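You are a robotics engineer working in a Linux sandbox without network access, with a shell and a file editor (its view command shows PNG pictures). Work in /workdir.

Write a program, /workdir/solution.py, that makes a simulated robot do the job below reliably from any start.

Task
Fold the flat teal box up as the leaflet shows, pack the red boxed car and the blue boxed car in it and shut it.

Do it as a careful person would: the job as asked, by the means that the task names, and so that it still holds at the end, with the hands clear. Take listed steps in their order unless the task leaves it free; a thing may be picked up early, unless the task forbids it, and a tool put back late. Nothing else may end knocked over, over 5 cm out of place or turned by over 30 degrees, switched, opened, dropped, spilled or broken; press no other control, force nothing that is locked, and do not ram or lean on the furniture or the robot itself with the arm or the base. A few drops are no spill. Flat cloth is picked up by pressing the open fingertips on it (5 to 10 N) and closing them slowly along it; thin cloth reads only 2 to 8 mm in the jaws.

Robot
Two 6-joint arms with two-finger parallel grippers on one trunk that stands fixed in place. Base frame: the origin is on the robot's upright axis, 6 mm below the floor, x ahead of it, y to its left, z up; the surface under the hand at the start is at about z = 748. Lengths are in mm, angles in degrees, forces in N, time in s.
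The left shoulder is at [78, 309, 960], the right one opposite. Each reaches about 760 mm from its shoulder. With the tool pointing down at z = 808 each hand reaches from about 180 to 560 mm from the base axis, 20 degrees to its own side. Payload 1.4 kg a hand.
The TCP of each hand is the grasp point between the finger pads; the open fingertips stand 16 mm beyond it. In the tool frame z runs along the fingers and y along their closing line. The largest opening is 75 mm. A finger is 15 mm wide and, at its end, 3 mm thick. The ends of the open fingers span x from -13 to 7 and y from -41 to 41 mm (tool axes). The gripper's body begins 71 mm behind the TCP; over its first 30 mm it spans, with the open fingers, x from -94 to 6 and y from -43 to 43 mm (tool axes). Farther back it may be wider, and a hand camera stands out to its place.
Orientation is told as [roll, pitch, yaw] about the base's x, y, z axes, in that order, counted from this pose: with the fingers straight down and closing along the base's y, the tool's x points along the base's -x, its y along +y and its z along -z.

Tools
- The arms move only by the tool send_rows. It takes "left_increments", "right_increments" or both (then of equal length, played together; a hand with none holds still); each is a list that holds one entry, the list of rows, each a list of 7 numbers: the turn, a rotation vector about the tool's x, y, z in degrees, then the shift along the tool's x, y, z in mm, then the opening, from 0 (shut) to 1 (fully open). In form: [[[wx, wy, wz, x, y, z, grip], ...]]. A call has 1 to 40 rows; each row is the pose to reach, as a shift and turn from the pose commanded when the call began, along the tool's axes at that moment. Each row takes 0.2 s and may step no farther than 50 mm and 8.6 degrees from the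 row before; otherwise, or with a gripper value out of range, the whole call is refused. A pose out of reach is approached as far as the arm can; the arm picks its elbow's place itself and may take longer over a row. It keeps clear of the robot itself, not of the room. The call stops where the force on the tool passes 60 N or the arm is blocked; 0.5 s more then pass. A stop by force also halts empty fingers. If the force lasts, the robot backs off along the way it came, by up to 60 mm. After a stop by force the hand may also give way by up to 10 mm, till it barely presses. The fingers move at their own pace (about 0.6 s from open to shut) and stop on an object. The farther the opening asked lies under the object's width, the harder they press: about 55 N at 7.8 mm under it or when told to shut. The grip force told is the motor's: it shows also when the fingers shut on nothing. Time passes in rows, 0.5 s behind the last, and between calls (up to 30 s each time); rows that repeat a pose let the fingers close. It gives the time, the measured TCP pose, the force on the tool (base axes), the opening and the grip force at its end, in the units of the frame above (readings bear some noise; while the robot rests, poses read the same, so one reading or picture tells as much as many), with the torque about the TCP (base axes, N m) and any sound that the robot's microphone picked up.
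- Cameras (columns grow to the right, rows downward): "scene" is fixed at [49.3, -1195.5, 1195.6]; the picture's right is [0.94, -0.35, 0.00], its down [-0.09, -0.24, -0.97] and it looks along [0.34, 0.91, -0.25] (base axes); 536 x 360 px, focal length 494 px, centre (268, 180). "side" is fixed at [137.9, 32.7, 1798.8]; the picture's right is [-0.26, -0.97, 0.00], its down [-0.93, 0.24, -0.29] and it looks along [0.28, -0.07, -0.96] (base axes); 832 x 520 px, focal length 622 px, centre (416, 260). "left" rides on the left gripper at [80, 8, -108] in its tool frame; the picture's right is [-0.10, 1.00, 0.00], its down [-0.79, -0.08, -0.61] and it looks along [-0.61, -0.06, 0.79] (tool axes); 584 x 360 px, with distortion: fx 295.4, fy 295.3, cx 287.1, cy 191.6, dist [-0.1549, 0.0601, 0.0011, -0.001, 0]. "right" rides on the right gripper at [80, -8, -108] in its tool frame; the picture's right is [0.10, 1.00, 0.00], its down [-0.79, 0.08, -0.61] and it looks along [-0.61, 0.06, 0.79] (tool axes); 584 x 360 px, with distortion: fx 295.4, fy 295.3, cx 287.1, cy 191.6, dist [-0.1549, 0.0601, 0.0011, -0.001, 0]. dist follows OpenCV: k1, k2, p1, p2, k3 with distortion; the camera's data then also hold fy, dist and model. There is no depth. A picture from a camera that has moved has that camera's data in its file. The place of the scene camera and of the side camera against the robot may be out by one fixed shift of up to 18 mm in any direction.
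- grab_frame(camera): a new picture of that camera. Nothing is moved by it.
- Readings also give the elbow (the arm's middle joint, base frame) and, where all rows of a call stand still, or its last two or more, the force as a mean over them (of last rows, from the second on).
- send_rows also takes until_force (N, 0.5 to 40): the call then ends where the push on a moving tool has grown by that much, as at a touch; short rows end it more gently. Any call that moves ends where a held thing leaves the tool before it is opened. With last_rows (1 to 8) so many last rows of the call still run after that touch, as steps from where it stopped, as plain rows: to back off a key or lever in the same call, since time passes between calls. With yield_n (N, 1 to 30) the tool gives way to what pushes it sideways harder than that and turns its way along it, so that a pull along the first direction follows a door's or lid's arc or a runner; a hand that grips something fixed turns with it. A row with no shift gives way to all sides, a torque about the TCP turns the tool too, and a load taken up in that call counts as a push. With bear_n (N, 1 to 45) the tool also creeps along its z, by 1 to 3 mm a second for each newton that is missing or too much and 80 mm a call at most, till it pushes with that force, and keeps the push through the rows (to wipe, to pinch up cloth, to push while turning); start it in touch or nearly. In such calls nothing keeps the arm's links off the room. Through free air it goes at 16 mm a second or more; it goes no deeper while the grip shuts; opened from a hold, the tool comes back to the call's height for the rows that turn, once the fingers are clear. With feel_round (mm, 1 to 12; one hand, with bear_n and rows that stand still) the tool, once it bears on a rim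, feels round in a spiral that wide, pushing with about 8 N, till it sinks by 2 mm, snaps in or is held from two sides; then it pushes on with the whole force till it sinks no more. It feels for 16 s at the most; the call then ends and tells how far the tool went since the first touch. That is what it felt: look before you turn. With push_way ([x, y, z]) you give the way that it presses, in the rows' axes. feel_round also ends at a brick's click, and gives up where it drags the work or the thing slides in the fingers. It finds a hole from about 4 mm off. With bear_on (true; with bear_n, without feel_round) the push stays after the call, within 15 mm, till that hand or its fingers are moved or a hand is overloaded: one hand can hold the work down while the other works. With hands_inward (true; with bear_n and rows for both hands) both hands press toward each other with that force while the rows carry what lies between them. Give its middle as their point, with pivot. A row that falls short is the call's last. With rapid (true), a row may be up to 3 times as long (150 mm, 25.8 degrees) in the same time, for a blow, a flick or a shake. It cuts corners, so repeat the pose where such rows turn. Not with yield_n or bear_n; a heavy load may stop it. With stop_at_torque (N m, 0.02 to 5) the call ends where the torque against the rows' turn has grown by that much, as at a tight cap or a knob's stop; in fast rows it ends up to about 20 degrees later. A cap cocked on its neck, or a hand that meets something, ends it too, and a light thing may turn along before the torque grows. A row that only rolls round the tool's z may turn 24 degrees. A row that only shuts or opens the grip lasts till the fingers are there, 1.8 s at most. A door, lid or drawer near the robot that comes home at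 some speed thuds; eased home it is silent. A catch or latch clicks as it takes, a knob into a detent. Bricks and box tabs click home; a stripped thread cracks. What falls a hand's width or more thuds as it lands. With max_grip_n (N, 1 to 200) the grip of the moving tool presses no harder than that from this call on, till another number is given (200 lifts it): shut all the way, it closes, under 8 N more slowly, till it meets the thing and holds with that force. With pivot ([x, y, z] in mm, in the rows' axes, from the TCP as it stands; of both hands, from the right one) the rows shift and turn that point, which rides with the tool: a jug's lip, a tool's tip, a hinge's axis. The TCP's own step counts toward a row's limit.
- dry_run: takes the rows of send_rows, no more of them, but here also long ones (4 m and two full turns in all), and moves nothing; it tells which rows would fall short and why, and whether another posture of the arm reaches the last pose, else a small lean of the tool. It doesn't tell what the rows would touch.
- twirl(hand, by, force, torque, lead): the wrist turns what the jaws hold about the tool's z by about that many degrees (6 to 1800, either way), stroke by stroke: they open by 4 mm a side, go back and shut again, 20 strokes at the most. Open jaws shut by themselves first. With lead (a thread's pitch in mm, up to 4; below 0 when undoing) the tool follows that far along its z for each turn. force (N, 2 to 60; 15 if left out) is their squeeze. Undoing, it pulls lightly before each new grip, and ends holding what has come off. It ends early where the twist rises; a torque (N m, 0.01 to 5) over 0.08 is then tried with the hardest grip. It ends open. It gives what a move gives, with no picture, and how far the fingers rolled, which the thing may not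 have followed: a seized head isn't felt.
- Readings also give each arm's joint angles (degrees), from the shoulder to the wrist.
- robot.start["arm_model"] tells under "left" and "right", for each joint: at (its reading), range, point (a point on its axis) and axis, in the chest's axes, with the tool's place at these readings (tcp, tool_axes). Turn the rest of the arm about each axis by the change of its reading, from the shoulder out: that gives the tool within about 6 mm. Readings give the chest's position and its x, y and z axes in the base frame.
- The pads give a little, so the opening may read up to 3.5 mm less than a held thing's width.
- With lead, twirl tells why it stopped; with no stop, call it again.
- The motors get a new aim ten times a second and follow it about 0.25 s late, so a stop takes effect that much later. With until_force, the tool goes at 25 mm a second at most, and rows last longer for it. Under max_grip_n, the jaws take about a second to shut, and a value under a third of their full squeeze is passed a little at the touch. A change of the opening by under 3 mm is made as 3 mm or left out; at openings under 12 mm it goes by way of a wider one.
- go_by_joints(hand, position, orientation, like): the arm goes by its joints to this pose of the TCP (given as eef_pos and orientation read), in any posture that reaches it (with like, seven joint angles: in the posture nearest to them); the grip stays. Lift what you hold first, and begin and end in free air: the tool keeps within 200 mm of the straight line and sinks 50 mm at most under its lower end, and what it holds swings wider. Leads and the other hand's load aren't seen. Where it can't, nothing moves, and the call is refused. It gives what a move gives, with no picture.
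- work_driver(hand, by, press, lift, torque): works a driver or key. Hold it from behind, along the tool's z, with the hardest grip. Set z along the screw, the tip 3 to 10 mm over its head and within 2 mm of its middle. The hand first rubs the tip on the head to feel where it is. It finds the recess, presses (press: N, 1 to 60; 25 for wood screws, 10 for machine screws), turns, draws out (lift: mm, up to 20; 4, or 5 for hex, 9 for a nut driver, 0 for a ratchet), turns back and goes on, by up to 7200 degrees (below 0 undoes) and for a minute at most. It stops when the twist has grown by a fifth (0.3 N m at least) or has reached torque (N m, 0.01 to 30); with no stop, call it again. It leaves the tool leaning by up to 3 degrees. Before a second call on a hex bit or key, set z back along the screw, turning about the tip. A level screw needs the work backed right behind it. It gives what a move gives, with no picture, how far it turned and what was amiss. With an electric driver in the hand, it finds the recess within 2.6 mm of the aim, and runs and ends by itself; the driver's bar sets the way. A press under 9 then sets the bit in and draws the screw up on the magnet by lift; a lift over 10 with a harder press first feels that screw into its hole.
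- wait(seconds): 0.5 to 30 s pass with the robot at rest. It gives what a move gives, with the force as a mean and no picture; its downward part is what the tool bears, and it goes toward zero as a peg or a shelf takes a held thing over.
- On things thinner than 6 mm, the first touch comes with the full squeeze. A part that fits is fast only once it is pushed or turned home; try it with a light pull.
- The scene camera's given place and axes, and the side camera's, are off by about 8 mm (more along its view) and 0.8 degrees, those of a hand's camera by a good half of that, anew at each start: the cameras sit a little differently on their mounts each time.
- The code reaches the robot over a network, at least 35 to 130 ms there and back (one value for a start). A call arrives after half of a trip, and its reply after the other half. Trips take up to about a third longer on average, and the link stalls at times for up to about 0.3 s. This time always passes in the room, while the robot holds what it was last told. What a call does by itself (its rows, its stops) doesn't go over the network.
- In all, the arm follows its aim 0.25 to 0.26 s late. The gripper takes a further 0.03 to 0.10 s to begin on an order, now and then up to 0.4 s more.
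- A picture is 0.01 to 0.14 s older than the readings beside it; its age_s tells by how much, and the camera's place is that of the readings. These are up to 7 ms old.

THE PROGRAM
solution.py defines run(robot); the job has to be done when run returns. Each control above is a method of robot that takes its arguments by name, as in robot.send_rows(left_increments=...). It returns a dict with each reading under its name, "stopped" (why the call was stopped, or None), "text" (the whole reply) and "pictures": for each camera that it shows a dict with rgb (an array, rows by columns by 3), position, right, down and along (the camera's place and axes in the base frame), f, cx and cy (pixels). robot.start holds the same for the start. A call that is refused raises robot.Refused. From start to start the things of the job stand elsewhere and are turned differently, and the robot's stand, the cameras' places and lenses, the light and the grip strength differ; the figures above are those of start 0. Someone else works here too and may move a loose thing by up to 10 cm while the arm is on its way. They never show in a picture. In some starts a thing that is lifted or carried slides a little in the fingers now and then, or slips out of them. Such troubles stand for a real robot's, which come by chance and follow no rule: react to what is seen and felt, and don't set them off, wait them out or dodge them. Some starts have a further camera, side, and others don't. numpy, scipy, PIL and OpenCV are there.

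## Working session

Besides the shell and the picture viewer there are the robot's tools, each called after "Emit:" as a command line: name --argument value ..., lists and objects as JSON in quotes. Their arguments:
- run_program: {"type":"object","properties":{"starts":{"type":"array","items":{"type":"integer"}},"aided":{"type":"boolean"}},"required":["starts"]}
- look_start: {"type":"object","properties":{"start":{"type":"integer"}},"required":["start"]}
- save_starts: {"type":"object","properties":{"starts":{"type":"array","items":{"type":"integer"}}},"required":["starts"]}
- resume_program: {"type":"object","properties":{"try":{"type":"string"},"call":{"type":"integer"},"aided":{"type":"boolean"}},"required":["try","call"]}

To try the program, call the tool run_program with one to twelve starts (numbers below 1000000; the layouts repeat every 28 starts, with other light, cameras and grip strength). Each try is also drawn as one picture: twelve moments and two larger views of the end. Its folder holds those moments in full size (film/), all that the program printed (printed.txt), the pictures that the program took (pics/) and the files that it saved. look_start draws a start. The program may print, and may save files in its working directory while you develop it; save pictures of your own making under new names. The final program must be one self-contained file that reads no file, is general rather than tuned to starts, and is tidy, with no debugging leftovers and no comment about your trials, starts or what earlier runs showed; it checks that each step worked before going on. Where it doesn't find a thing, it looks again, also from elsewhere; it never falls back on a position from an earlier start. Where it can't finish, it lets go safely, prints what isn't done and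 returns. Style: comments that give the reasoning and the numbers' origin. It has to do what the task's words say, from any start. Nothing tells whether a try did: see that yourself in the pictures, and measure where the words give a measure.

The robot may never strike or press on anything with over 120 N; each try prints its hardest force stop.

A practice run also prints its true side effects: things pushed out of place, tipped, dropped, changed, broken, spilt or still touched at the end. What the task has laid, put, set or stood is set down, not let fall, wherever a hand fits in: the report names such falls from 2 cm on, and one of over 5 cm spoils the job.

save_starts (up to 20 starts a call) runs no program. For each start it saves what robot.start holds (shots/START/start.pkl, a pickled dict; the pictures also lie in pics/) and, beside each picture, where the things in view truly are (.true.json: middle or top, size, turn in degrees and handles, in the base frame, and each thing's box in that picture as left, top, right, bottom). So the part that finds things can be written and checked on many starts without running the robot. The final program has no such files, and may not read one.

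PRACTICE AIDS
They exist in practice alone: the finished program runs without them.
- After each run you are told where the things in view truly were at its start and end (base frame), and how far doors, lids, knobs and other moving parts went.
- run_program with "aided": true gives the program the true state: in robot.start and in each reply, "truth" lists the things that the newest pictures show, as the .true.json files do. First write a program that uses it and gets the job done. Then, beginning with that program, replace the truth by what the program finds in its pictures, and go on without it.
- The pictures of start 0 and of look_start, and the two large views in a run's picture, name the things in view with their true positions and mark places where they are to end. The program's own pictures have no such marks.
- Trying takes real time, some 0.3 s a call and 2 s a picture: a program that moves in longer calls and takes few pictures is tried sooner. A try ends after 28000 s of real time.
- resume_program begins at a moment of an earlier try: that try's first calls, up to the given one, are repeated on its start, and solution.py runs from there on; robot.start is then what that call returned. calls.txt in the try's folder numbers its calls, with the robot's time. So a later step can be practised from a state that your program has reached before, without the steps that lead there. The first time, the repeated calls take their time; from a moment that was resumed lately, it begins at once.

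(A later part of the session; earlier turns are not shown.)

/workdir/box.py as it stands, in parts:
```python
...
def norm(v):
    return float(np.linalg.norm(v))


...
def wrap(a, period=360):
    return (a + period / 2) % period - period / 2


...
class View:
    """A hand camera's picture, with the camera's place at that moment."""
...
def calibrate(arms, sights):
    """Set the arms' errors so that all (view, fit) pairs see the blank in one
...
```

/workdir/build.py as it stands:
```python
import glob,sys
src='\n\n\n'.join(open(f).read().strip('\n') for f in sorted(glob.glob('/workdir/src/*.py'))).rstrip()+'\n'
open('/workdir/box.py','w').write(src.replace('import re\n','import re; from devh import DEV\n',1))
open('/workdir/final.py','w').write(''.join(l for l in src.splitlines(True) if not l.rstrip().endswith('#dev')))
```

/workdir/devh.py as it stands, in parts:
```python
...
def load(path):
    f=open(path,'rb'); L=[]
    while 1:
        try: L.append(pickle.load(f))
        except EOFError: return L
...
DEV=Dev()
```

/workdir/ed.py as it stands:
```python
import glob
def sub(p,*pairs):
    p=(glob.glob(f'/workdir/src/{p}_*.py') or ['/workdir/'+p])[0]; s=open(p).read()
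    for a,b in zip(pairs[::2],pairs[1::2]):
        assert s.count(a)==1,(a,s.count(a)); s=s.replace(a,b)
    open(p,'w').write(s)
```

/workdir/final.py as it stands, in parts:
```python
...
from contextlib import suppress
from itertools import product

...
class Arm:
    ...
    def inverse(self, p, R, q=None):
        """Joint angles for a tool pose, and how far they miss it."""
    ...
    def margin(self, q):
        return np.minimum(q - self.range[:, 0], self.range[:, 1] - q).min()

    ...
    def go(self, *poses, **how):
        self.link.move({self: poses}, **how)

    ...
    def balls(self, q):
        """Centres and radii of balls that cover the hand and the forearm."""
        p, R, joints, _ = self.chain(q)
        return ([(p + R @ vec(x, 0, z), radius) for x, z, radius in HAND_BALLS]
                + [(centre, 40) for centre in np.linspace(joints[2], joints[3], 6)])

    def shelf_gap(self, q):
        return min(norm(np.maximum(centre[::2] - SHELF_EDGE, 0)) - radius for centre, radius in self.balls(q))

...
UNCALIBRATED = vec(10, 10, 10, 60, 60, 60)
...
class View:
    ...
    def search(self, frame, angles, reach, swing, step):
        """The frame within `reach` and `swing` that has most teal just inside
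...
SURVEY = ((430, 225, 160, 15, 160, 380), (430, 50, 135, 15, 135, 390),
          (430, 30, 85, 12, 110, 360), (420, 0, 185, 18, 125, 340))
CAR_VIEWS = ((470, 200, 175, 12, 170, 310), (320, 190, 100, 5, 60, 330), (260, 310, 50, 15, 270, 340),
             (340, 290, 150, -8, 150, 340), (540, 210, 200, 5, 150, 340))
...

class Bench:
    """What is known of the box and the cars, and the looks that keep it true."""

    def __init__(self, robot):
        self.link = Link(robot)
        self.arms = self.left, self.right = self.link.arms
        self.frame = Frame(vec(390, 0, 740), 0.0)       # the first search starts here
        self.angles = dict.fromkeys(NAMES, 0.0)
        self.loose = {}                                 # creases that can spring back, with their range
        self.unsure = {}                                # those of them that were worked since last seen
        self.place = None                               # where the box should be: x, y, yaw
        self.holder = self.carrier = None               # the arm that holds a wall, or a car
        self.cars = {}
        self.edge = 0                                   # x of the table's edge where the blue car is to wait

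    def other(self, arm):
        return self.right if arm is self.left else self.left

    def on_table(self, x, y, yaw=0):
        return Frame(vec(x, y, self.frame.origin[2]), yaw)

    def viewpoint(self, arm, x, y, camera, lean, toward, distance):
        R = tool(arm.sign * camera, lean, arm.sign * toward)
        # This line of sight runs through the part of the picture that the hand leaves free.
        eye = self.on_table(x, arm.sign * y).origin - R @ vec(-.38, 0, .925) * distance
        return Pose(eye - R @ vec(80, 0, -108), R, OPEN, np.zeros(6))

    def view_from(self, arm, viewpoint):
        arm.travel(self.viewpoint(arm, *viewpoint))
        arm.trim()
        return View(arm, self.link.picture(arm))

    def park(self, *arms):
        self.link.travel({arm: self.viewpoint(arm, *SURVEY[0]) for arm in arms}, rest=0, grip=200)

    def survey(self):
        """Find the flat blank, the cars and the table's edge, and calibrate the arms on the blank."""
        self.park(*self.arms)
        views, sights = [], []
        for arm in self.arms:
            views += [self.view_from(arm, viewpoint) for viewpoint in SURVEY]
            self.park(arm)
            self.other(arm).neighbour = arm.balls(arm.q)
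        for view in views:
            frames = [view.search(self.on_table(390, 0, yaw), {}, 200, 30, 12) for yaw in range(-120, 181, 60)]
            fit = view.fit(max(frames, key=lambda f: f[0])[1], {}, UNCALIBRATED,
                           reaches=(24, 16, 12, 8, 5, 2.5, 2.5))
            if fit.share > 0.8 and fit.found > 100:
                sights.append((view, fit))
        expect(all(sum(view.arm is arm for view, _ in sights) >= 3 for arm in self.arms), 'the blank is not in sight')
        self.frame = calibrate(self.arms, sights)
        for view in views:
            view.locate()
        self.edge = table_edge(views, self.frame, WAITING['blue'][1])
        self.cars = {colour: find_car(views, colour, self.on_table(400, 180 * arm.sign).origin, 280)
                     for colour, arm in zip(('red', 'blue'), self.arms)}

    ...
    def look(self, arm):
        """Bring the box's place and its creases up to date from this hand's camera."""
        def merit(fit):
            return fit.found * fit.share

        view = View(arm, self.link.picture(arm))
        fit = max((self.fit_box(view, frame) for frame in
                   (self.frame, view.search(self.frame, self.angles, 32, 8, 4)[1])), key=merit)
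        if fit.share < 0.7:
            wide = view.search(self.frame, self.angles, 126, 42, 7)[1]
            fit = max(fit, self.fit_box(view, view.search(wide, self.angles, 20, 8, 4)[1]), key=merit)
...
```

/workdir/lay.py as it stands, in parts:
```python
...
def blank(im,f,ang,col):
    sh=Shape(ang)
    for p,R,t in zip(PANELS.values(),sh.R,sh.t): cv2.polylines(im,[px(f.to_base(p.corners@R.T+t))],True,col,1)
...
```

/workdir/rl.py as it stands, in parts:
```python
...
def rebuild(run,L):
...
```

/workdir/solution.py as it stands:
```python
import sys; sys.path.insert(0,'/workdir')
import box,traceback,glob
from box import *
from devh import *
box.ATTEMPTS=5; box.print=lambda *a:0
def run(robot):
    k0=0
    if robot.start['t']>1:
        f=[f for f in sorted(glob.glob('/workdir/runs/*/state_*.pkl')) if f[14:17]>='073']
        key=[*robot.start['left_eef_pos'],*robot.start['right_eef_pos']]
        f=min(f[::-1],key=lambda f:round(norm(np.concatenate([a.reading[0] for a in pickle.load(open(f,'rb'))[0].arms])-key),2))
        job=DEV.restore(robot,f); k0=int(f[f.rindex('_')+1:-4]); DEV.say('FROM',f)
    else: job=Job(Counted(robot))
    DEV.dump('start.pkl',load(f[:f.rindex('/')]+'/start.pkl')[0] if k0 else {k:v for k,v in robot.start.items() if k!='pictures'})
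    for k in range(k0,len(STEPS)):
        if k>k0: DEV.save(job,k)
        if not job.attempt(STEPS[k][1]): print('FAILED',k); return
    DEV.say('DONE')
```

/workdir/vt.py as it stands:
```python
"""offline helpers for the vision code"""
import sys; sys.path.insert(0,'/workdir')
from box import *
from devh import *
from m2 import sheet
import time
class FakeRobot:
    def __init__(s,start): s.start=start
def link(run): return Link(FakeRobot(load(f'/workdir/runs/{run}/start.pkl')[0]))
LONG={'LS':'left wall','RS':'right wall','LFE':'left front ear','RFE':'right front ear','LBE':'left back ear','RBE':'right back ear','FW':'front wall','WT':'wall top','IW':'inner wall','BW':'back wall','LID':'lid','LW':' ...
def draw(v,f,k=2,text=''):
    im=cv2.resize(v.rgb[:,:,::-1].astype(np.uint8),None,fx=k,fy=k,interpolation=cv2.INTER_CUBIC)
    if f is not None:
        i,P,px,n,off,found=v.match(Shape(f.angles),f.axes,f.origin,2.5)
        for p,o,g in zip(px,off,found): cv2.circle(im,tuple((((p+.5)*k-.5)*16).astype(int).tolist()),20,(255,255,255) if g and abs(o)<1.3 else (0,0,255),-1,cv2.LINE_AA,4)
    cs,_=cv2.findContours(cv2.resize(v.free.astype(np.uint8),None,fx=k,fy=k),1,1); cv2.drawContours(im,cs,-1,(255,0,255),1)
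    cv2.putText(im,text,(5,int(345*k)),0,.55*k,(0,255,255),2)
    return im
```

```bash
cd /workdir && python - <<'E'
from ed import sub
sub('a', "from itertools import product", "from itertools import cycle, product")
sub('g', '''    def survey(self):
        """Find the flat blank, the cars and the table's edge, and calibrate the arms on the blank."""
        self.park(*self.arms)
        views, sights = [], []
        for arm in self.arms:
            views += [self.view_from(arm, viewpoint) for viewpoint in SURVEY]
            self.park(arm)
            self.other(arm).neighbour = arm.balls(arm.q)
        for view in views:
            frames = [view.search(self.on_table(390, 0, yaw), {}, 200, 30, 12) for yaw in range(-120, 181, 60)]
            fit = view.fit(max(frames, key=lambda f: f[0])[1], {}, UNCALIBRATED,
                           reaches=(24, 16, 12, 8, 5, 2.5, 2.5))
            DEV.look(self, view, fit, 'survey')  #dev
            if fit.share > 0.8 and fit.found > 100:
                sights.append((view, fit))
''', '''    def find_blank(self, views):
        """The views that show the flat blank well, each with its fit."""
        def fit_from(view, frame):
            return view.fit(frame, {}, UNCALIBRATED, reaches=(24, 16, 12, 8, 5, 2.5, 2.5))

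        fits = []
        for view in views:
            frames = [view.search(self.on_table(390, 0, yaw), {}, 200, 30, 12) for yaw in range(-120, 181, 60)]
            fits.append(fit_from(view, max(frames, key=lambda f: f[0])[1]))
        # Seen in part, one end can be taken for the other, so the best fit guides the poor ones.
        origin, yaw = max(fits, key=merit).frame
        guide = self.on_table(*origin[:2], yaw)
        for view, fit in zip(views, fits):
            if fit.share < 0.95:
                fit = max(fit, fit_from(view, guide), fit_from(view, view.search(guide, {}, 28, 8, 4)[1]), key=merit)
            DEV.look(self, view, fit, 'survey')  #dev
            if fit.share > 0.8 and fit.found > 100:
                yield view, fit

    def survey(self):
        """Find the flat blank, the cars and the table's edge, and calibrate the arms on the blank."""
        self.park(*self.arms)
        views, change = [], next(self.survey_changes)
        for arm in self.arms:
            views += [self.view_from(arm, viewpoint) for viewpoint in np.add(SURVEY, change)]
            self.park(arm)
            self.other(arm).neighbour = arm.balls(arm.q)
        sights = list(self.find_blank(views))
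''', '''        def merit(fit):
            return fit.found * fit.share

''', '', '''

class Bench:
''', '''

def merit(fit):
    return fit.found * fit.share


class Bench:
''', '''CAR_VIEWS = (''', '''# Added to these views, so that a survey that is repeated looks from elsewhere.
SURVEY_CHANGES = ((0, 0, 0, 0, 0, 0), (-40, 0, -15, 0, -15, -10), (15, -15, 10, 0, 10, -25))
CAR_VIEWS = (''', '''        self.edge = 0     ''', '''        self.survey_changes = cycle(SURVEY_CHANGES)
        self.edge = 0     ''')
E
python build.py; awk 'length>120' final.py
cat > dry6.py <<'E'
import dry2
from dry2 import *
dry2.ALL=False
def sv(j):
    for change in SURVEY_CHANGES:
        for arm in j.arms:
            for vp in np.add(SURVEY,change):
                pose=j.viewpoint(arm,*vp); q,miss=arm.inverse(pose.p,pose.R)
                if arm is j.left: print(change,vp,q.round(),f'miss {miss:.1f} margin {arm.margin(q):.0f} shelf {arm.shelf_gap(q):.0f}')
                j.view_from(arm,vp)
            j.park(arm)
go(19,[('sv',sv)])
E
python dry6.py; python - <<'E'
import pickle,itertools
try: pickle.dumps(itertools.cycle([1,2])); print('pickles')
except Exception as e: print(e)
E
```

```text
(0, 0, 0, 0, 0, 0) [430 225 160  15 160 380] [  7.  -8. 116.  57.  87. -12.] miss 0.0 margin 31 shelf 136
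(0, 0, 0, 0, 0, 0) [430  50 135  15 135 390] [ 30.   6. 100.  59.  86. -15.] miss 0.0 margin 29 shelf 161
(0, 0, 0, 0, 0, 0) [430  30  85  12 110 360] [ 28.  23.  82.  65.  82. -67.] miss 0.0 margin 23 shelf 213
(0, 0, 0, 0, 0, 0) [420   0 185  18 125 340] [ 36.  14. 101.  48.  84.  41.] miss 0.0 margin 40 shelf 123
(-40, 0, -15, 0, -15, -10) [390 225 145  15 145 370] [  2. -12. 121.  58.  82. -33.] miss 0.0 margin 30 shelf 116
(-40, 0, -15, 0, -15, -10) [390  50 120  15 120 380] [ 28.   3. 105.  59.  82. -31.] miss 0.0 margin 29 shelf 146
(-40, 0, -15, 0, -15, -10) [390  30  70  12  95 350] [ 29.  21.  88.  65.  80. -80.] miss 0.0 margin 23 shelf 189
(-40, 0, -15, 0, -15, -10) [380   0 170  18 110 330] [ 35.  12. 105.  48.  80.  26.] miss 0.0 margin 40 shelf 111
(15, -15, 10, 0, 10, -25) [445 210 170  15 170 355] [ 14.  -1. 114.  52.  91.   4.] miss 0.0 margin 36 shelf 123
(15, -15, 10, 0, 10, -25) [445  35 145  15 145 365] [34. 13. 96. 55. 90. -1.] miss 0.0 margin 33 shelf 145
(15, -15, 10, 0, 10, -25) [445  15  95  12 120 335] [ 32.  28.  81.  61.  84. -53.] miss 0.0 margin 27 shelf 209
(15, -15, 10, 0, 10, -25) [435 -15 195  18 135 315] [38. 22. 96. 44. 88. 53.] miss 0.0 margin 44 shelf 115
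pickles<stdin>:2: DeprecationWarning: Pickle, copy, and deepcopy support will be removed from itertools in Python 3.14.
```

```bash
cd /workdir && cat > t_sv2.py <<'E'
from rl import *
import glob,os
from multiprocessing import Pool
def one(d):
    run=d.split('/')[-1]
    try:
        Ls=[]; f=open(d+'/looks.pkl','rb')
        for _ in range(8): Ls.append(pickle.load(f))
        if any(l['tag']!='survey' for l in Ls): return None
        job,_=rebuild(run,Ls[0]); views=[]
        for L in Ls:
            arm=job.arms[L['h']=='right']; arm.q=L['q']; views.append(View(arm,L['c']))
        got=[]; DEV.look=lambda j,v,f,t:got.append(f)
        S=list(job.find_blank(views)); fr=calibrate(job.arms,S)
        old=[np.round(norm(f.origin-L['fit'][2])) for f,L in zip(got,Ls)]
        return f"{run} L{sum(v.arm is job.left for v,_ in S)} R{sum(v.arm is job.right for v,_ in S)} changed {[(i,int(o),round(float(f.share),2),int(f.found),int(norm(f.origin-fr.origin))) for i,(o,f) in enumerate(zip(old,got)) if o>2 or f.share<0.9]} err {np.round(np.r_[fr.origin-Ls[0]['box'][:3],wrap(fr.yaw-Ls[0]['box'][3])]) if Ls[0]['box'] else ''}"
    except Exception as e: return f'{run} {type(e).__name__}'
if __name__=='__main__':
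    D={}
    for d in sorted(glob.glob('/workdir/runs/1[0-9][0-9]_start*')):
        if os.path.exists(d+'/looks.pkl') and not open(d+'/dev.txt').readline().count('FROM'): D[d.split('start')[1]]=d
    with Pool(2) as p:
        for r in p.imap(one,list(D.values())[::-1][:70]):
            if r: print(r,flush=True)
E
OMP_NUM_THREADS=1 OPENBLAS_NUM_THREADS=1 timeout 560 python t_sv2.py | cut -c1-170
```

```text
125_start441 L4 R4 changed [] err [ 1. -1.  0. -0.]
125_start440 L4 R4 changed [] err [ 1. -2. -0.  1.]
125_start439 L4 R4 changed [(3, 124, 1.0, 220, 9), (4, 25, 1.0, 205, 28), (7, 98, 0.99, 193, 17)] err [ 1.  0. -0. -1.]
125_start438 L4 R4 changed [] err [ 1.  0.  0. -0.]
125_start437 L4 R4 changed [] err [-2.  5. -1. -1.]
125_start436 L4 R4 changed [] err [ 1. -5.  0.  2.]
125_start433 L4 R4 changed [(7, 145, 1.0, 207, 15)] err [-1.  2.  0. -0.]
122_start423 L4 R4 changed [] err [-1. -1. -0.  0.]
122_start422 L4 R4 changed [(5, 0, 0.89, 297, 16), (7, 157, 0.99, 174, 12)] err [-1.  1. -0. -1.]
122_start421 L4 R4 changed [] err [-0.  3. -1. -1.]
122_start420 L4 R4 changed [] err [-1.  1. -1. -1.]
122_start419 L4 R4 changed [] err [ 3.  5.  1. -2.]
122_start418 L4 R4 changed [] err [-1.  4. -1. -1.]
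122_start417 L4 R4 changed [(4, 117, 0.99, 151, 29)] err [-2. -7. -0.  2.]
125_start416 L4 R4 changed [] err [ 0. -0.  1.  0.]
122_start415 L4 R4 changed [] err [-2. -6. -1.  2.]
122_start414 L4 R4 changed [] err [ 3. -3.  1.  1.]
122_start413 L4 R4 changed [] err [ 0. -1. -0.  0.]
122_start412 L4 R4 changed [] err [ 1. -2. -0.  1.]
120_start411 L4 R4 changed [(3, 169, 1.0, 220, 9), (7, 142, 0.99, 198, 12)] err [ 0.  1.  0. -0.]
120_start408 L4 R4 changed [] err [ 1. -5.  1.  2.]
120_start400 L4 R4 changed [(7, 22, 0.97, 351, 29)] err [ 1. -3.  1.  1.]
118_start361 L4 R4 changed [] err [-2. -8.  0.  2.]
118_start360 L4 R4 changed [] err [-0. -0.  1.  0.]
118_start358 L4 R4 changed [] err [ 3. -4. -0.  1.]
118_start357 L4 R4 changed [] err [-0. -1.  1.  0.]
118_start356 L4 R4 changed [] err [ 1. -2. -0.  1.]
118_start355 L4 R4 changed [(3, 146, 1.0, 218, 13), (4, 8, 0.99, 198, 20), (7, 121, 1.0, 192, 16)] err [ 0.  0.  0. -0.]
118_start354 L4 R4 changed [] err [ 1.  1.  0. -0.]
118_start353 L4 R4 changed [] err [-2.  5. -1. -2.]
118_start352 L4 R4 changed [(3, 156, 1.0, 279, 6)] err [ 1. -5.  1.  2.]
118_start350 L4 R4 changed [] err [ 0.  0.  0. -0.]
118_start387 L4 R4 changed [] err [-2. -7. -0.  2.]
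116_start379 L4 R4 changed [] err [-2. -1. -1.  1.]
116_start375 L4 R4 changed [] err [ 2. -0.  0. -0.]
116_start373 L4 R4 changed [] err [-0. -3. -3.  1.]
120_start372 L4 R4 changed [] err [ 1. -3.  1.  1.]
116_start349 L4 R4 changed [(7, 143, 1.0, 209, 19)] err [-1.  2.  0. -0.]
116_start348 L4 R4 changed [] err [-1.  3.  0. -0.]
118_start346 L4 R4 changed [] err [ 1.  2. -0. -1.]
116_start343 L4 R4 changed [] err [ 1.  2. -1. -1.]
116_start342 L4 R4 changed [(3, 45, 0.95, 398, 25)] err [ 2.  1.  0. -1.]
113_start359 L4 R4 changed [] err [-2. -6. -1.  2.]
113_start351 L4 R4 changed [(2, 0, 0.89, 253, 26)] err [-2. -1. -2.  0.]
116_start347 L4 R4 changed [] err [ 1. -0.  1.  0.]
113_start345 L4 R4 changed [] err [-0. -3. -2.  1.]
116_start344 L4 R4 changed [] err [ 1. -3.  0.  1.]
113_start341 L4 R4 changed [] err [-0. -0.  1.  0.]
113_start340 L4 R4 changed [] err [-1.  2.  0. -1.]
113_start339 L4 R4 changed [] err [-1. -0. -0.  0.]
113_start338 L4 R4 changed [(5, 0, 0.88, 299, 14), (7, 153, 1.0, 174, 12)] err [-0.  1. -0. -1.]
113_start337 L4 R4 changed [] err [ 0.  3. -1. -1.]
113_start336 L4 R4 changed [] err [-2.  2. -0. -1.]
112_start332 L4 R4 changed [] err [0. 0. 1. 0.]
112_start331 L4 R4 changed [] err [-1. -6. -0.  2.]
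112_start330 L4 R4 changed [(7, 175, 0.99, 211, 28)] err [ 2. -3.  1.  1.]
112_start329 L4 R4 changed [] err [ 0. -1.  0.  0.]
112_start328 L4 R4 changed [] err [ 1. -3.  0.  1.]
113_start326 L4 R4 changed [] err [ 1.  0.  0. -0.]
112_start325 L4 R4 changed [] err [-2.  5.  0. -2.]
112_start324 L4 R4 changed [] err [ 1. -5.  1.  2.]
112_start321 L4 R4 changed [(7, 144, 1.0, 204, 20)] err [-1.  2. -0. -0.]
112_start320 L4 R4 changed [] err [-1.  3. -0. -1.]
111_start333 L4 R4 changed [(3, 133, 1.0, 219, 9), (4, 96, 1.0, 155, 26)] err [-2. -8.  0.  2.]
111_start327 L4 R4 changed [(7, 131, 0.99, 194, 17)] err [ 0.  0.  1. -0.]
111_start323 L4 R4 changed [] err [-1. -1. -2.  0.]
111_start322 L4 R4 changed [] err [-0.  1. -0. -0.]
112_start319 L4 R4 changed [] err [ 1. -1. -0. -0.]
111_start318 L4 R4 changed [] err [ 2.  1. -1. -1.]
111_start317 L4 R4 changed [] err [-0. -3. -2.  1.]
```

```bash
cd /workdir && python build.py && cp -r src src_bak_126 && cp final.py solution.py && grep -c "DEV\|#dev" solution.py; awk 'length>120' solution.py | wc -l; python -c "import solution" && wc solution.py; grep -n "open(\|pickle\|/workdir" solution.py; sed -n '1,25p' solution.py
```

```text
0
0
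  2004  13122 103820 solution.py
"""Fold a flat roll-end mailer box, pack two boxed toy cars in it and shut it.

Units are mm, degrees, N and s.  The box frame has its origin on the table
under the middle of the box's floor, u toward the lid, v to the left, z up.

The arms are soft and their readings are degrees off, so the program
  * calibrates both arms against the flat blank with the hand cameras,
  * follows the box and the angle of each crease with a model of its panels,
  * pushes by adding to each command the joint deflection that the push needs.
"""
import re
from collections import namedtuple
from contextlib import suppress
from itertools import cycle, product

import cv2
import numpy as np
from scipy.ndimage import map_coordinates
from scipy.optimize import least_squares
from scipy.spatial.transform import Rotation


class Trouble(Exception):
    """A step did not come out as it should."""
```

Emit:
run_program --starts '[467,442,443,444,445,446,447,448,449,450,451,469]'

```text
start 467: the program ran to its end; ended at 866 s after 473 calls; force stops 0; side effects: none; picture: runs/126_start467/film.png
truly, at the start (base frame, mm): flat teal box middle [308.0, 77.0, 742.0], turned -86.0 degrees; boxed car middle [415.0, 380.0, 756.0], turned 46.0 degrees; flat teal box inside top [310.0, 77.0, 744.0], turned -86.0 degrees; boxed car middle [313.0, -111.0, 756.0], turned 173.0 degrees; flat teal box right side middle [315.0, -21.0, 742.0], turned to 0.0 degrees (shut 90.0, open 0.0); flat teal box right front ear middle [223.0, -27.0, 742.0], turned to -0.0 degrees (shut 90.0, open 0.0); flat teal box left back ear middle [392.0, 181.0, 742.0], turned to 0.0 degrees (shut 90.0, open 0.0); flat teal box left side middle [302.0, 175.0, 742.0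], turned to 0.0 degrees (shut 90.0, open 0.0); flat teal box front wall middle [218.0, 71.0, 742.0], turned to -0.0 degrees (shut 90.0, open 0.0); flat teal box right back ear middle [405.0, -14.0, 742.0], turned to 0.0 degrees (shut 90.0, open 0.0); flat teal box wall top middle [193.0, 69.0, 742.0], turned to -0.0 degrees (shut 90.0, open 0.0); flat teal box left lid wing middle [481.0, 177.0, 742.0], turned to 0.0 degrees (shut 90.0, open 0.0); flat teal box inner wall middle [169.0, 68.0, 742.0], turned to -0.0 degrees (shut 90.0, open 0.0); flat teal box back wall middle [399.0, 84.0, 742.0], turned to -0.0 degrees (shut 90.0, open 0.0); flat teal box left front ear middle [209.0, 169.0, 742.0], turned to -0.0 degrees (shut 90.0, open 0.0); flat teal box lid middle [484.0, 89.0, 742.0], turned to -0.0 degrees (shut 90.0, open 0.0)
truly, at the end (base frame, mm): flat teal box middle [333.0, 31.0, 742.0], turned -155.0 degrees; boxed car middle [364.0, 39.0, 759.0], turned -65.0 degrees; flat teal box inside top [333.0, 30.0, 744.0], turned -155.0 degrees; boxed car middle [309.0, 18.0, 759.0], turned -65.0 degrees; crank pulley middle [333.0, -277.0, 749.0], turned -85.0 degrees; carburetor middle [335.0, -357.0, 753.0], turned -85.0 degrees; intake manifold middle [442.0, -267.0, 753.0], turned -85.0 degrees; flat teal box wall top middle [305.0, 91.0, 785.0], turned to 91.3 degrees (shut 90.0, open 0.0); flat teal box left front ear middle [350.0, 112.0, 764.0], turned to 89.5 degrees (shut 90.0, open 0.0); finned valve cover middle [445.0, -347.0, 750.0], turned -85.0 degrees; flat teal box front wall middle [303.0, 94.0, 764.0], turned to 89.3 degrees (shut 90.0, open 0.0); flat teal box inner wall middle [306.0, 88.0, 764.0], turned to 87.8 degrees (shut 90.0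, open 0.0); flat teal box lid flap middle [308.0, 84.0, 762.0], turned to 84.0 degrees (shut 90.0, open 0.0); flat teal box right front ear middle [260.0, 70.0, 764.0], turned to 89.5 degrees (shut 90.0, open 0.0); flat teal box right back ear middle [313.0, -51.0, 764.0], turned to 89.3 degrees (shut 90.0, open 0.0); flat teal box left side middle [402.0, 64.0, 764.0], turned to 89.7 degrees (shut 90.0, open 0.0)
truly, parts that move: flat teal box right side turns from 90 (shut) to 0 (open) degrees: 0 at the start, 0 to 136.1 on the way, 89.7 at the end; flat teal box right front ear turns from 90 (shut) to 0 (open) degrees: -0 at the start, -3.4 to 147.6 on the way, 89.5 at the end; flat teal box left back ear turns from 90 (shut) to 0 (open) degrees: 0 at the start, -40.4 to 172 on the way, 89.3 at the end; flat teal box left side turns from 90 (shut) to 0 (open) degrees: 0 at the start, 0 to 150.1 on the way, 89.7 at the end; flat teal box front wall turns from 90 (shut) to 0 (open) degrees: -0 at the start, -0 to 90.7 on the way, 89.3 at the end; flat teal box right back ear turns from 90 (shut) to 0 (open) degrees: 0 at the start, -3.4 to 172 on the way, 89.3 at the end; flat teal box wall top turns from 90 (shut) to 0 (open) degrees: -0 at the start, -0 to 92.7 on the way, 91.3 at the end; flat teal box left lid wing turns from 90 (shut) to 0 (open) degrees: 0 at the start, 0 to 172 on the way, 92.4 at the end
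The box is folded, packed and shut.

start 442: the program ran to its end; ended at 905 s after 539 calls; force stops 0; side effects: none; picture: runs/126_start442/film.png
truly, at the start (base frame, mm): flat teal box middle [336.0, -84.0, 751.0], turned -87.0 degrees; boxed car middle [271.0, 186.0, 763.0], turned -84.0 degrees; flat teal box inside top [338.0, -84.0, 753.0], turned -87.0 degrees; boxed car middle [259.0, -304.0, 763.0], turned 173.0 degrees; flat teal box right side middle [342.0, -182.0, 751.0], turned to 0.0 degrees (shut 90.0, open 0.0); flat teal box right front ear middle [249.0, -188.0, 751.0], turned to -0.0 degrees (shut 90.0, open 0.0); flat teal box left front ear middle [238.0, 8.0, 751.0], turned to -0.0 degrees (shut 90.0, open 0.0); flat teal box left side middle [330.0, 14.0, 751.0], turned to 0.0 degrees (shut 90.0, open 0.0); flat teal box right back ear middle [432.0, -177.0, 751.0], turned to 0.0 degrees (shut 90.0, open 0.0); flat teal box front wall middle [245.0, -90.0, 751.0], turned to -0.0 degrees (shut 90.0, open 0.0); flat teal box wall top middle [220.0, -91.0, 751.0], turned to -0.0 degrees (shut 90.0, open 0.0); crank pulley middle [256.0, -421.0, 759.0], turned -95.0 degrees; flat teal box inner wall middle [196.0, -92.0, 751.0], turned to 0.0 degrees (shut 90.0, open 0.0); flat teal box left back ear middle [420.0, 19.0, 751.0], turned to 0.0 degrees (shut 90.0, open 0.0); intake manifold middle [366.0, -431.0, 761.0], turned -95.0 degrees; flat teal box back wall middle [427.0, -79.0, 751.0], turned to -0.0 degrees (shut 90.0, open 0.0)
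truly, at the end (base frame, mm): flat teal box middle [331.0, 38.0, 751.0], turned -157.0 degrees; boxed car middle [360.0, 49.0, 766.0], turned -67.0 degrees; flat teal box inside top [331.0, 37.0, 753.0], turned -157.0 degrees; boxed car middle [305.0, 24.0, 766.0], turned -66.0 degrees; square mast middle [416.0, 368.0, 834.0], turned -95.0 degrees; flat teal box wall top middle [305.0, 99.0, 794.0], turned to 91.5 degrees (shut 90.0, open 0.0); flat teal box left front ear middle [350.0, 118.0, 773.0], turned to 89.5 degrees (shut 90.0, open 0.0); flat teal box front wall middle [303.0, 102.0, 773.0], turned to 89.3 degrees (shut 90.0, open 0.0); block battery middle [280.0, 420.0, 760.0], turned -95.0 degrees; flat teal box inner wall middle [306.0, 95.0, 773.0], turned to 87.5 degrees (shut 90.0, open 0.0); flat teal box lid flap middle [308.0, 91.0, 771.0], turned to 83.9 degrees (shut 90.0, open 0.0); crank pulley middle [256.0, -421.0, 759.0], turned -95.0 degrees; intake manifold middle [366.0, -431.0, 761.0], turned -95.0 degrees; flat teal box right front ear middle [259.0, 79.0, 773.0], turned to 89.5 degrees (shut 90.0, open 0.0); flat teal box left side middle [401.0, 68.0, 773.0], turned to 89.7 degrees (shut 90.0, open 0.0); flat teal box left lid wing middle [398.0, 61.0, 775.0], turned to 93.1 degrees (shut 90.0, open 0.0)
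truly, parts that move: flat teal box right side turns from 90 (shut) to 0 (open) degrees: 0 at the start, 0 to 135.2 on the way, 89.7 at the end; flat teal box right front ear turns from 90 (shut) to 0 (open) degrees: -0 at the start, -1.8 to 146.6 on the way, 89.5 at the end; flat teal box left front ear turns from 90 (shut) to 0 (open) degrees: -0 at the start, -56.7 to 147.9 on the way, 89.5 at the end; flat teal box left side turns from 90 (shut) to 0 (open) degrees: 0 at the start, 0 to 154.8 on the way, 89.7 at the end; flat teal box right back ear turns from 90 (shut) to 0 (open) degrees: 0 at the start, -1.8 to 172 on the way, 89.4 at the end; flat teal box front wall turns from 90 (shut) to 0 (open) degrees: -0 at the start, -0 to 90.7 on the way, 89.3 at the end; flat teal box wall top turns from 90 (shut) to 0 (open) degrees: -0 at the start, -0 to 93.1 on the way, 91.5 at the end; flat teal box inner wall turns from 90 (shut) to 0 (open) degrees: 0 at the start, 0 to 118.5 on the way, 87.5 at the end
The box is folded, packed and shut.

start 443: the program ran to its end; ended at 933 s after 499 calls; force stops 0; side effects: none; picture: runs/126_start443/film.png
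truly, at the start (base frame, mm): flat teal box middle [390.0, 33.0, 739.0], turned -60.0 degrees; boxed car middle [359.0, 291.0, 751.0], turned -158.0 degrees; flat teal box inside top [391.0, 34.0, 740.0], turned -60.0 degrees; boxed car middle [378.0, -188.0, 751.0], turned -164.0 degrees; carburetor middle [393.0, -448.0, 749.0], turned -83.0 degrees; flat teal box left side middle [341.0, 119.0, 739.0], turned to 0.0 degrees (shut 90.0, open 0.0); crank pulley middle [389.0, -368.0, 746.0], turned -83.0 degrees; flat teal box left front ear middle [261.0, 72.0, 739.0], turned to -0.0 degrees (shut 90.0, open 0.0); flat teal box left back ear middle [420.0, 163.0, 739.0], turned to 0.0 degrees (shut 90.0, open 0.0); flat teal box front wall middle [311.0, -12.0, 739.0], turned to -0.0 degrees (shut 90.0, open 0.0); battery cover middle [252.0, 381.0, 750.0], turned -83.0 degrees; finned valve cover middle [502.0, -435.0, 747.0], turned -83.0 degrees; flat teal box wall top middle [290.0, -24.0, 739.0], turned to -0.0 degrees (shut 90.0, open 0.0); flat teal box back wall middle [469.0, 78.0, 739.0], turned to -0.0 degrees (shut 90.0, open 0.0); square mast middle [386.0, 437.0, 821.0], turned -83.0 degrees; flat teal box inner wall middle [268.0, -36.0, 739.0], turned to 0.0 degrees (shut 90.0, open 0.0)
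truly, at the end (base frame, mm): flat teal box middle [334.0, 40.0, 739.0], turned -157.0 degrees; boxed car middle [364.0, 47.0, 754.0], turned 113.0 degrees; flat teal box inside top [335.0, 39.0, 740.0], turned -157.0 degrees; boxed car middle [311.0, 25.0, 754.0], turned -67.0 degrees; square mast middle [386.0, 437.0, 821.0], turned -83.0 degrees; battery cover middle [252.0, 381.0, 750.0], turned -83.0 degrees; flat teal box wall top middle [309.0, 101.0, 782.0], turned to 88.4 degrees (shut 90.0, open 0.0); crank pulley middle [389.0, -368.0, 746.0], turned -83.0 degrees; flat teal box left front ear middle [354.0, 120.0, 761.0], turned to 89.5 degrees (shut 90.0, open 0.0); flat teal box front wall middle [307.0, 104.0, 761.0], turned to 89.3 degrees (shut 90.0, open 0.0); flat teal box inner wall middle [310.0, 98.0, 761.0], turned to 90.7 degrees (shut 90.0, open 0.0); flat teal box lid flap middle [312.0, 94.0, 763.0], turned to 85.7 degrees (shut 90.0, open 0.0); flat teal box right front ear middle [263.0, 82.0, 761.0], turned to 89.5 degrees (shut 90.0, open 0.0); flat teal box right back ear middle [311.0, -41.0, 761.0], turned to 89.3 degrees (shut 90.0, open 0.0); block battery middle [242.0, 461.0, 748.0], turned -83.0 degrees; carburetor middle [393.0, -448.0, 749.0], turned -83.0 degrees
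truly, parts that move: flat teal box left side turns from 90 (shut) to 0 (open) degrees: 0 at the start, 0 to 147.1 on the way, 89.3 at the end; flat teal box left front ear turns from 90 (shut) to 0 (open) degrees: -0 at the start, -28.2 to 148 on the way, 89.5 at the end; flat teal box left back ear turns from 90 (shut) to 0 (open) degrees: 0 at the start, -28.2 to 172 on the way, 89.3 at the end; flat teal box front wall turns from 90 (shut) to 0 (open) degrees: -0 at the start, -0 to 90.9 on the way, 89.3 at the end; flat teal box wall top turns from 90 (shut) to 0 (open) degrees: -0 at the start, -0 to 89.4 on the way, 88.4 at the end; flat teal box back wall turns from 90 (shut) to 0 (open) degrees: -0 at the start, -2.3 to 90.6 on the way, 87.1 at the end; flat teal box inner wall turns from 90 (shut) to 0 (open) degrees: 0 at the start, 0 to 122.3 on the way, 90.7 at the end; flat teal box right front ear turns from 90 (shut) to 0 (open) degrees: -0 at the start, -0 to 148 on the way, 89.5 at the end
stopped in row 7 (left hand): the held thing left the tool; the commanded pose is now the measured
go_by_joints was refused: it found no way there; nothing moved
The box is folded, packed and shut.

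start 444: the program ran to its end; ended at 949 s after 573 calls; force stops 0; side effects: none; picture: runs/126_start444/film.png
truly, at the start (base frame, mm): flat teal box middle [347.0, -73.0, 743.0], turned -107.0 degrees; boxed car middle [331.0, 242.0, 756.0], turned 18.0 degrees; flat teal box inside top [348.0, -73.0, 744.0], turned -107.0 degrees; boxed car middle [345.0, -285.0, 755.0], turned -118.0 degrees; carburetor middle [216.0, -504.0, 753.0], turned -95.0 degrees; crank pulley middle [228.0, -425.0, 750.0], turned -95.0 degrees; finned valve cover middle [326.0, -514.0, 751.0], turned -95.0 degrees; intake manifold middle [338.0, -435.0, 753.0], turned -95.0 degrees; flat teal box left front ear middle [287.0, 48.0, 743.0], turned to -0.0 degrees (shut 90.0, open 0.0); flat teal box wall top middle [236.0, -39.0, 743.0], turned to -0.0 degrees (shut 90.0, open 0.0); flat teal box inner wall middle [213.0, -32.0, 743.0], turned to 0.0 degrees (shut 90.0, open 0.0); flat teal box front wall middle [260.0, -46.0, 743.0], turned to -0.0 degrees (shut 90.0, open 0.0); flat teal box left side middle [375.0, 21.0, 743.0], turned to 0.0 degrees (shut 90.0, open 0.0); model engine leaflet middle [492.0, -660.0, 874.0], turned -95.0 degrees; flat teal box left back ear middle [461.0, -6.0, 743.0], turned to 0.0 degrees (shut 90.0, open 0.0); flat teal box right front ear middle [229.0, -139.0, 743.0], turned to -0.0 degrees (shut 90.0, open 0.0)
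truly, at the end (base frame, mm): flat teal box middle [333.0, 38.0, 743.0], turned -156.0 degrees; boxed car middle [362.0, 45.0, 758.0], turned -65.0 degrees; flat teal box inside top [334.0, 36.0, 744.0], turned -156.0 degrees; boxed car middle [307.0, 22.0, 758.0], turned -67.0 degrees; square mast middle [390.0, 364.0, 825.0], turned -95.0 degrees; battery cover middle [247.0, 336.0, 754.0], turned -95.0 degrees; flat teal box wall top middle [306.0, 98.0, 786.0], turned to 89.8 degrees (shut 90.0, open 0.0); flat teal box left front ear middle [351.0, 118.0, 765.0], turned to 89.5 degrees (shut 90.0, open 0.0); flat teal box front wall middle [305.0, 101.0, 765.0], turned to 89.3 degrees (shut 90.0, open 0.0); flat teal box inner wall middle [308.0, 94.0, 765.0], turned to 89.2 degrees (shut 90.0, open 0.0); flat teal box lid flap middle [309.0, 90.0, 762.0], turned to 83.8 degrees (shut 90.0, open 0.0); intake manifold middle [338.0, -435.0, 753.0], turned -95.0 degrees; flat teal box right front ear middle [261.0, 78.0, 765.0], turned to 89.5 degrees (shut 90.0, open 0.0); crank pulley middle [228.0, -425.0, 750.0], turned -95.0 degrees; flat teal box left side middle [403.0, 69.0, 765.0], turned to 89.7 degrees (shut 90.0, open 0.0); flat teal box left lid wing middle [400.0, 62.0, 766.0], turned to 91.7 degrees (shut 90.0, open 0.0)
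truly, parts that move: flat teal box left front ear turns from 90 (shut) to 0 (open) degrees: -0 at the start, -75.9 to 139 on the way, 89.5 at the end; flat teal box wall top turns from 90 (shut) to 0 (open) degrees: -0 at the start, -0 to 91.1 on the way, 89.8 at the end; flat teal box inner wall turns from 90 (shut) to 0 (open) degrees: 0 at the start, 0 to 118.7 on the way, 89.2 at the end; flat teal box front wall turns from 90 (shut) to 0 (open) degrees: -0 at the start, -0 to 90.7 on the way, 89.3 at the end; flat teal box left side turns from 90 (shut) to 0 (open) degrees: 0 at the start, 0 to 160.1 on the way, 89.7 at the end; flat teal box left back ear turns from 90 (shut) to 0 (open) degrees: 0 at the start, -75.8 to 172 on the way, 89.3 at the end; flat teal box right front ear turns from 90 (shut) to 0 (open) degrees: -0 at the start, -0.2 to 147.4 on the way, 89.5 at the end; flat teal box right side turns from 90 (shut) to 0 (open) degrees: 0 at the start, 0 to 132.4 on the way, 89.7 at the end
the right wall is out of reach
The box is folded, packed and shut.

start 445: the program ran to its end; ended at 912 s after 527 calls; force stops 0; side effects: none; picture: runs/126_start445/film.png
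truly, at the start (base frame, mm): flat teal box middle [298.0, 83.0, 738.0], turned -102.0 degrees; boxed car middle [300.0, 368.0, 750.0], turned -48.0 degrees; flat teal box inside top [300.0, 82.0, 740.0], turned -102.0 degrees; boxed car middle [362.0, -146.0, 750.0], turned 77.0 degrees; flat teal box right side middle [278.0, -14.0, 738.0], turned to 0.0 degrees (shut 90.0, open 0.0); flat teal box right front ear middle [187.0, 6.0, 738.0], turned to -0.0 degrees (shut 90.0, open 0.0); flat teal box right back ear middle [367.0, -32.0, 738.0], turned to 0.0 degrees (shut 90.0, open 0.0); flat teal box front wall middle [209.0, 101.0, 738.0], turned to -0.0 degrees (shut 90.0, open 0.0); flat teal box back wall middle [387.0, 64.0, 738.0], turned to -0.0 degrees (shut 90.0, open 0.0); flat teal box wall top middle [185.0, 106.0, 738.0], turned to -0.0 degrees (shut 90.0, open 0.0); flat teal box inner wall middle [161.0, 111.0, 738.0], turned to 0.0 degrees (shut 90.0, open 0.0); flat teal box left side middle [318.0, 179.0, 738.0], turned to 0.0 degrees (shut 90.0, open 0.0); flat teal box right lid wing middle [456.0, -40.0, 738.0], turned to 0.0 degrees (shut 90.0, open 0.0); flat teal box left front ear middle [227.0, 197.0, 738.0], turned to -0.0 degrees (shut 90.0, open 0.0); flat teal box lid middle [471.0, 47.0, 738.0], turned to -0.0 degrees (shut 90.0, open 0.0); flat teal box left back ear middle [406.0, 160.0, 738.0], turned to 0.0 degrees (shut 90.0, open 0.0)
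truly, at the end (base frame, mm): flat teal box middle [336.0, 45.0, 738.0], turned -157.0 degrees; boxed car middle [366.0, 50.0, 753.0], turned -68.0 degrees; flat teal box inside top [337.0, 44.0, 740.0], turned -157.0 degrees; crank pulley middle [281.0, -282.0, 745.0], turned -86.0 degrees; intake manifold middle [391.0, -274.0, 749.0], turned -86.0 degrees; carburetor middle [282.0, -362.0, 750.0], turned -86.0 degrees; flat teal box wall top middle [311.0, 106.0, 782.0], turned to 84.7 degrees (shut 90.0, open 0.0); finned valve cover middle [392.0, -355.0, 746.0], turned -86.0 degrees; flat teal box left front ear middle [356.0, 125.0, 760.0], turned to 89.5 degrees (shut 90.0, open 0.0); flat teal box front wall middle [309.0, 109.0, 760.0], turned to 89.3 degrees (shut 90.0, open 0.0); flat teal box inner wall middle [312.0, 103.0, 761.0], turned to 94.3 degrees (shut 90.0, open 0.0); flat teal box lid flap middle [314.0, 98.0, 763.0], turned to 86.3 degrees (shut 90.0, open 0.0); flat teal box right front ear middle [265.0, 87.0, 760.0], turned to 89.5 degrees (shut 90.0, open 0.0); square mast middle [317.0, 522.0, 818.0], turned -86.0 degrees; flat teal box left side middle [407.0, 75.0, 760.0], turned to 89.1 degrees (shut 90.0, open 0.0); flat teal box left lid wing middle [404.0, 69.0, 765.0], turned to 91.7 degrees (shut 90.0, open 0.0)
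truly, parts that move: flat teal box right side turns from 90 (shut) to 0 (open) degrees: 0 at the start, 0 to 128 on the way, 89.1 at the end; flat teal box right front ear turns from 90 (shut) to 0 (open) degrees: -0 at the start, -0 to 145.2 on the way, 89.5 at the end; flat teal box right back ear turns from 90 (shut) to 0 (open) degrees: 0 at the start, -0.3 to 172 on the way, 89.4 at the end; flat teal box front wall turns from 90 (shut) to 0 (open) degrees: -0 at the start, -0 to 90.7 on the way, 89.3 at the end; flat teal box back wall turns from 90 (shut) to 0 (open) degrees: -0 at the start, -0.9 to 90.6 on the way, 87.1 at the end; flat teal box wall top turns from 90 (shut) to 0 (open) degrees: -0 at the start, -0 to 85.6 on the way, 84.7 at the end; flat teal box inner wall turns from 90 (shut) to 0 (open) degrees: 0 at the start, 0 to 121.2 on the way, 94.3 at the end; flat teal box left side turns from 90 (shut) to 0 (open) degrees: 0 at the start, 0 to 149.1 on the way, 89.1 at the end
stopped in row 13 (right hand): the arm was blocked; the commanded pose is now the measured
The box is folded, packed and shut.

start 446: the program ran to its end; ended at 1538 s after 851 calls; force stops 0; side effects: none; picture: runs/126_start446/film.png
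truly, at the start (base frame, mm): flat teal box middle [357.0, -22.0, 745.0], turned -62.0 degrees; boxed car middle [457.0, 216.0, 760.0], turned -52.0 degrees; flat teal box inside top [359.0, -21.0, 747.0], turned -62.0 degrees; boxed car middle [463.0, -257.0, 759.0], turned -145.0 degrees; flat teal box right front ear middle [322.0, -152.0, 745.0], turned to -0.0 degrees (shut 90.0, open 0.0); flat teal box right side middle [404.0, -109.0, 745.0], turned to 0.0 degrees (shut 90.0, open 0.0); flat teal box left side middle [310.0, 64.0, 745.0], turned to 0.0 degrees (shut 90.0, open 0.0); flat teal box left front ear middle [229.0, 20.0, 745.0], turned to -0.0 degrees (shut 90.0, open 0.0); flat teal box front wall middle [277.0, -65.0, 745.0], turned to -0.0 degrees (shut 90.0, open 0.0); flat teal box wall top middle [255.0, -77.0, 745.0], turned to -0.0 degrees (shut 90.0, open 0.0); flat teal box inner wall middle [234.0, -89.0, 745.0], turned to 0.0 degrees (shut 90.0, open 0.0); flat teal box left back ear middle [390.0, 107.0, 745.0], turned to 0.0 degrees (shut 90.0, open 0.0); flat teal box right back ear middle [483.0, -65.0, 745.0], turned to 0.0 degrees (shut 90.0, open 0.0); flat teal box back wall middle [437.0, 21.0, 745.0], turned to -0.0 degrees (shut 90.0, open 0.0); flat teal box left lid wing middle [473.0, 140.0, 745.0], turned to 0.0 degrees (shut 90.0, open 0.0); crank pulley middle [330.0, -440.0, 752.0], turned -90.0 degrees
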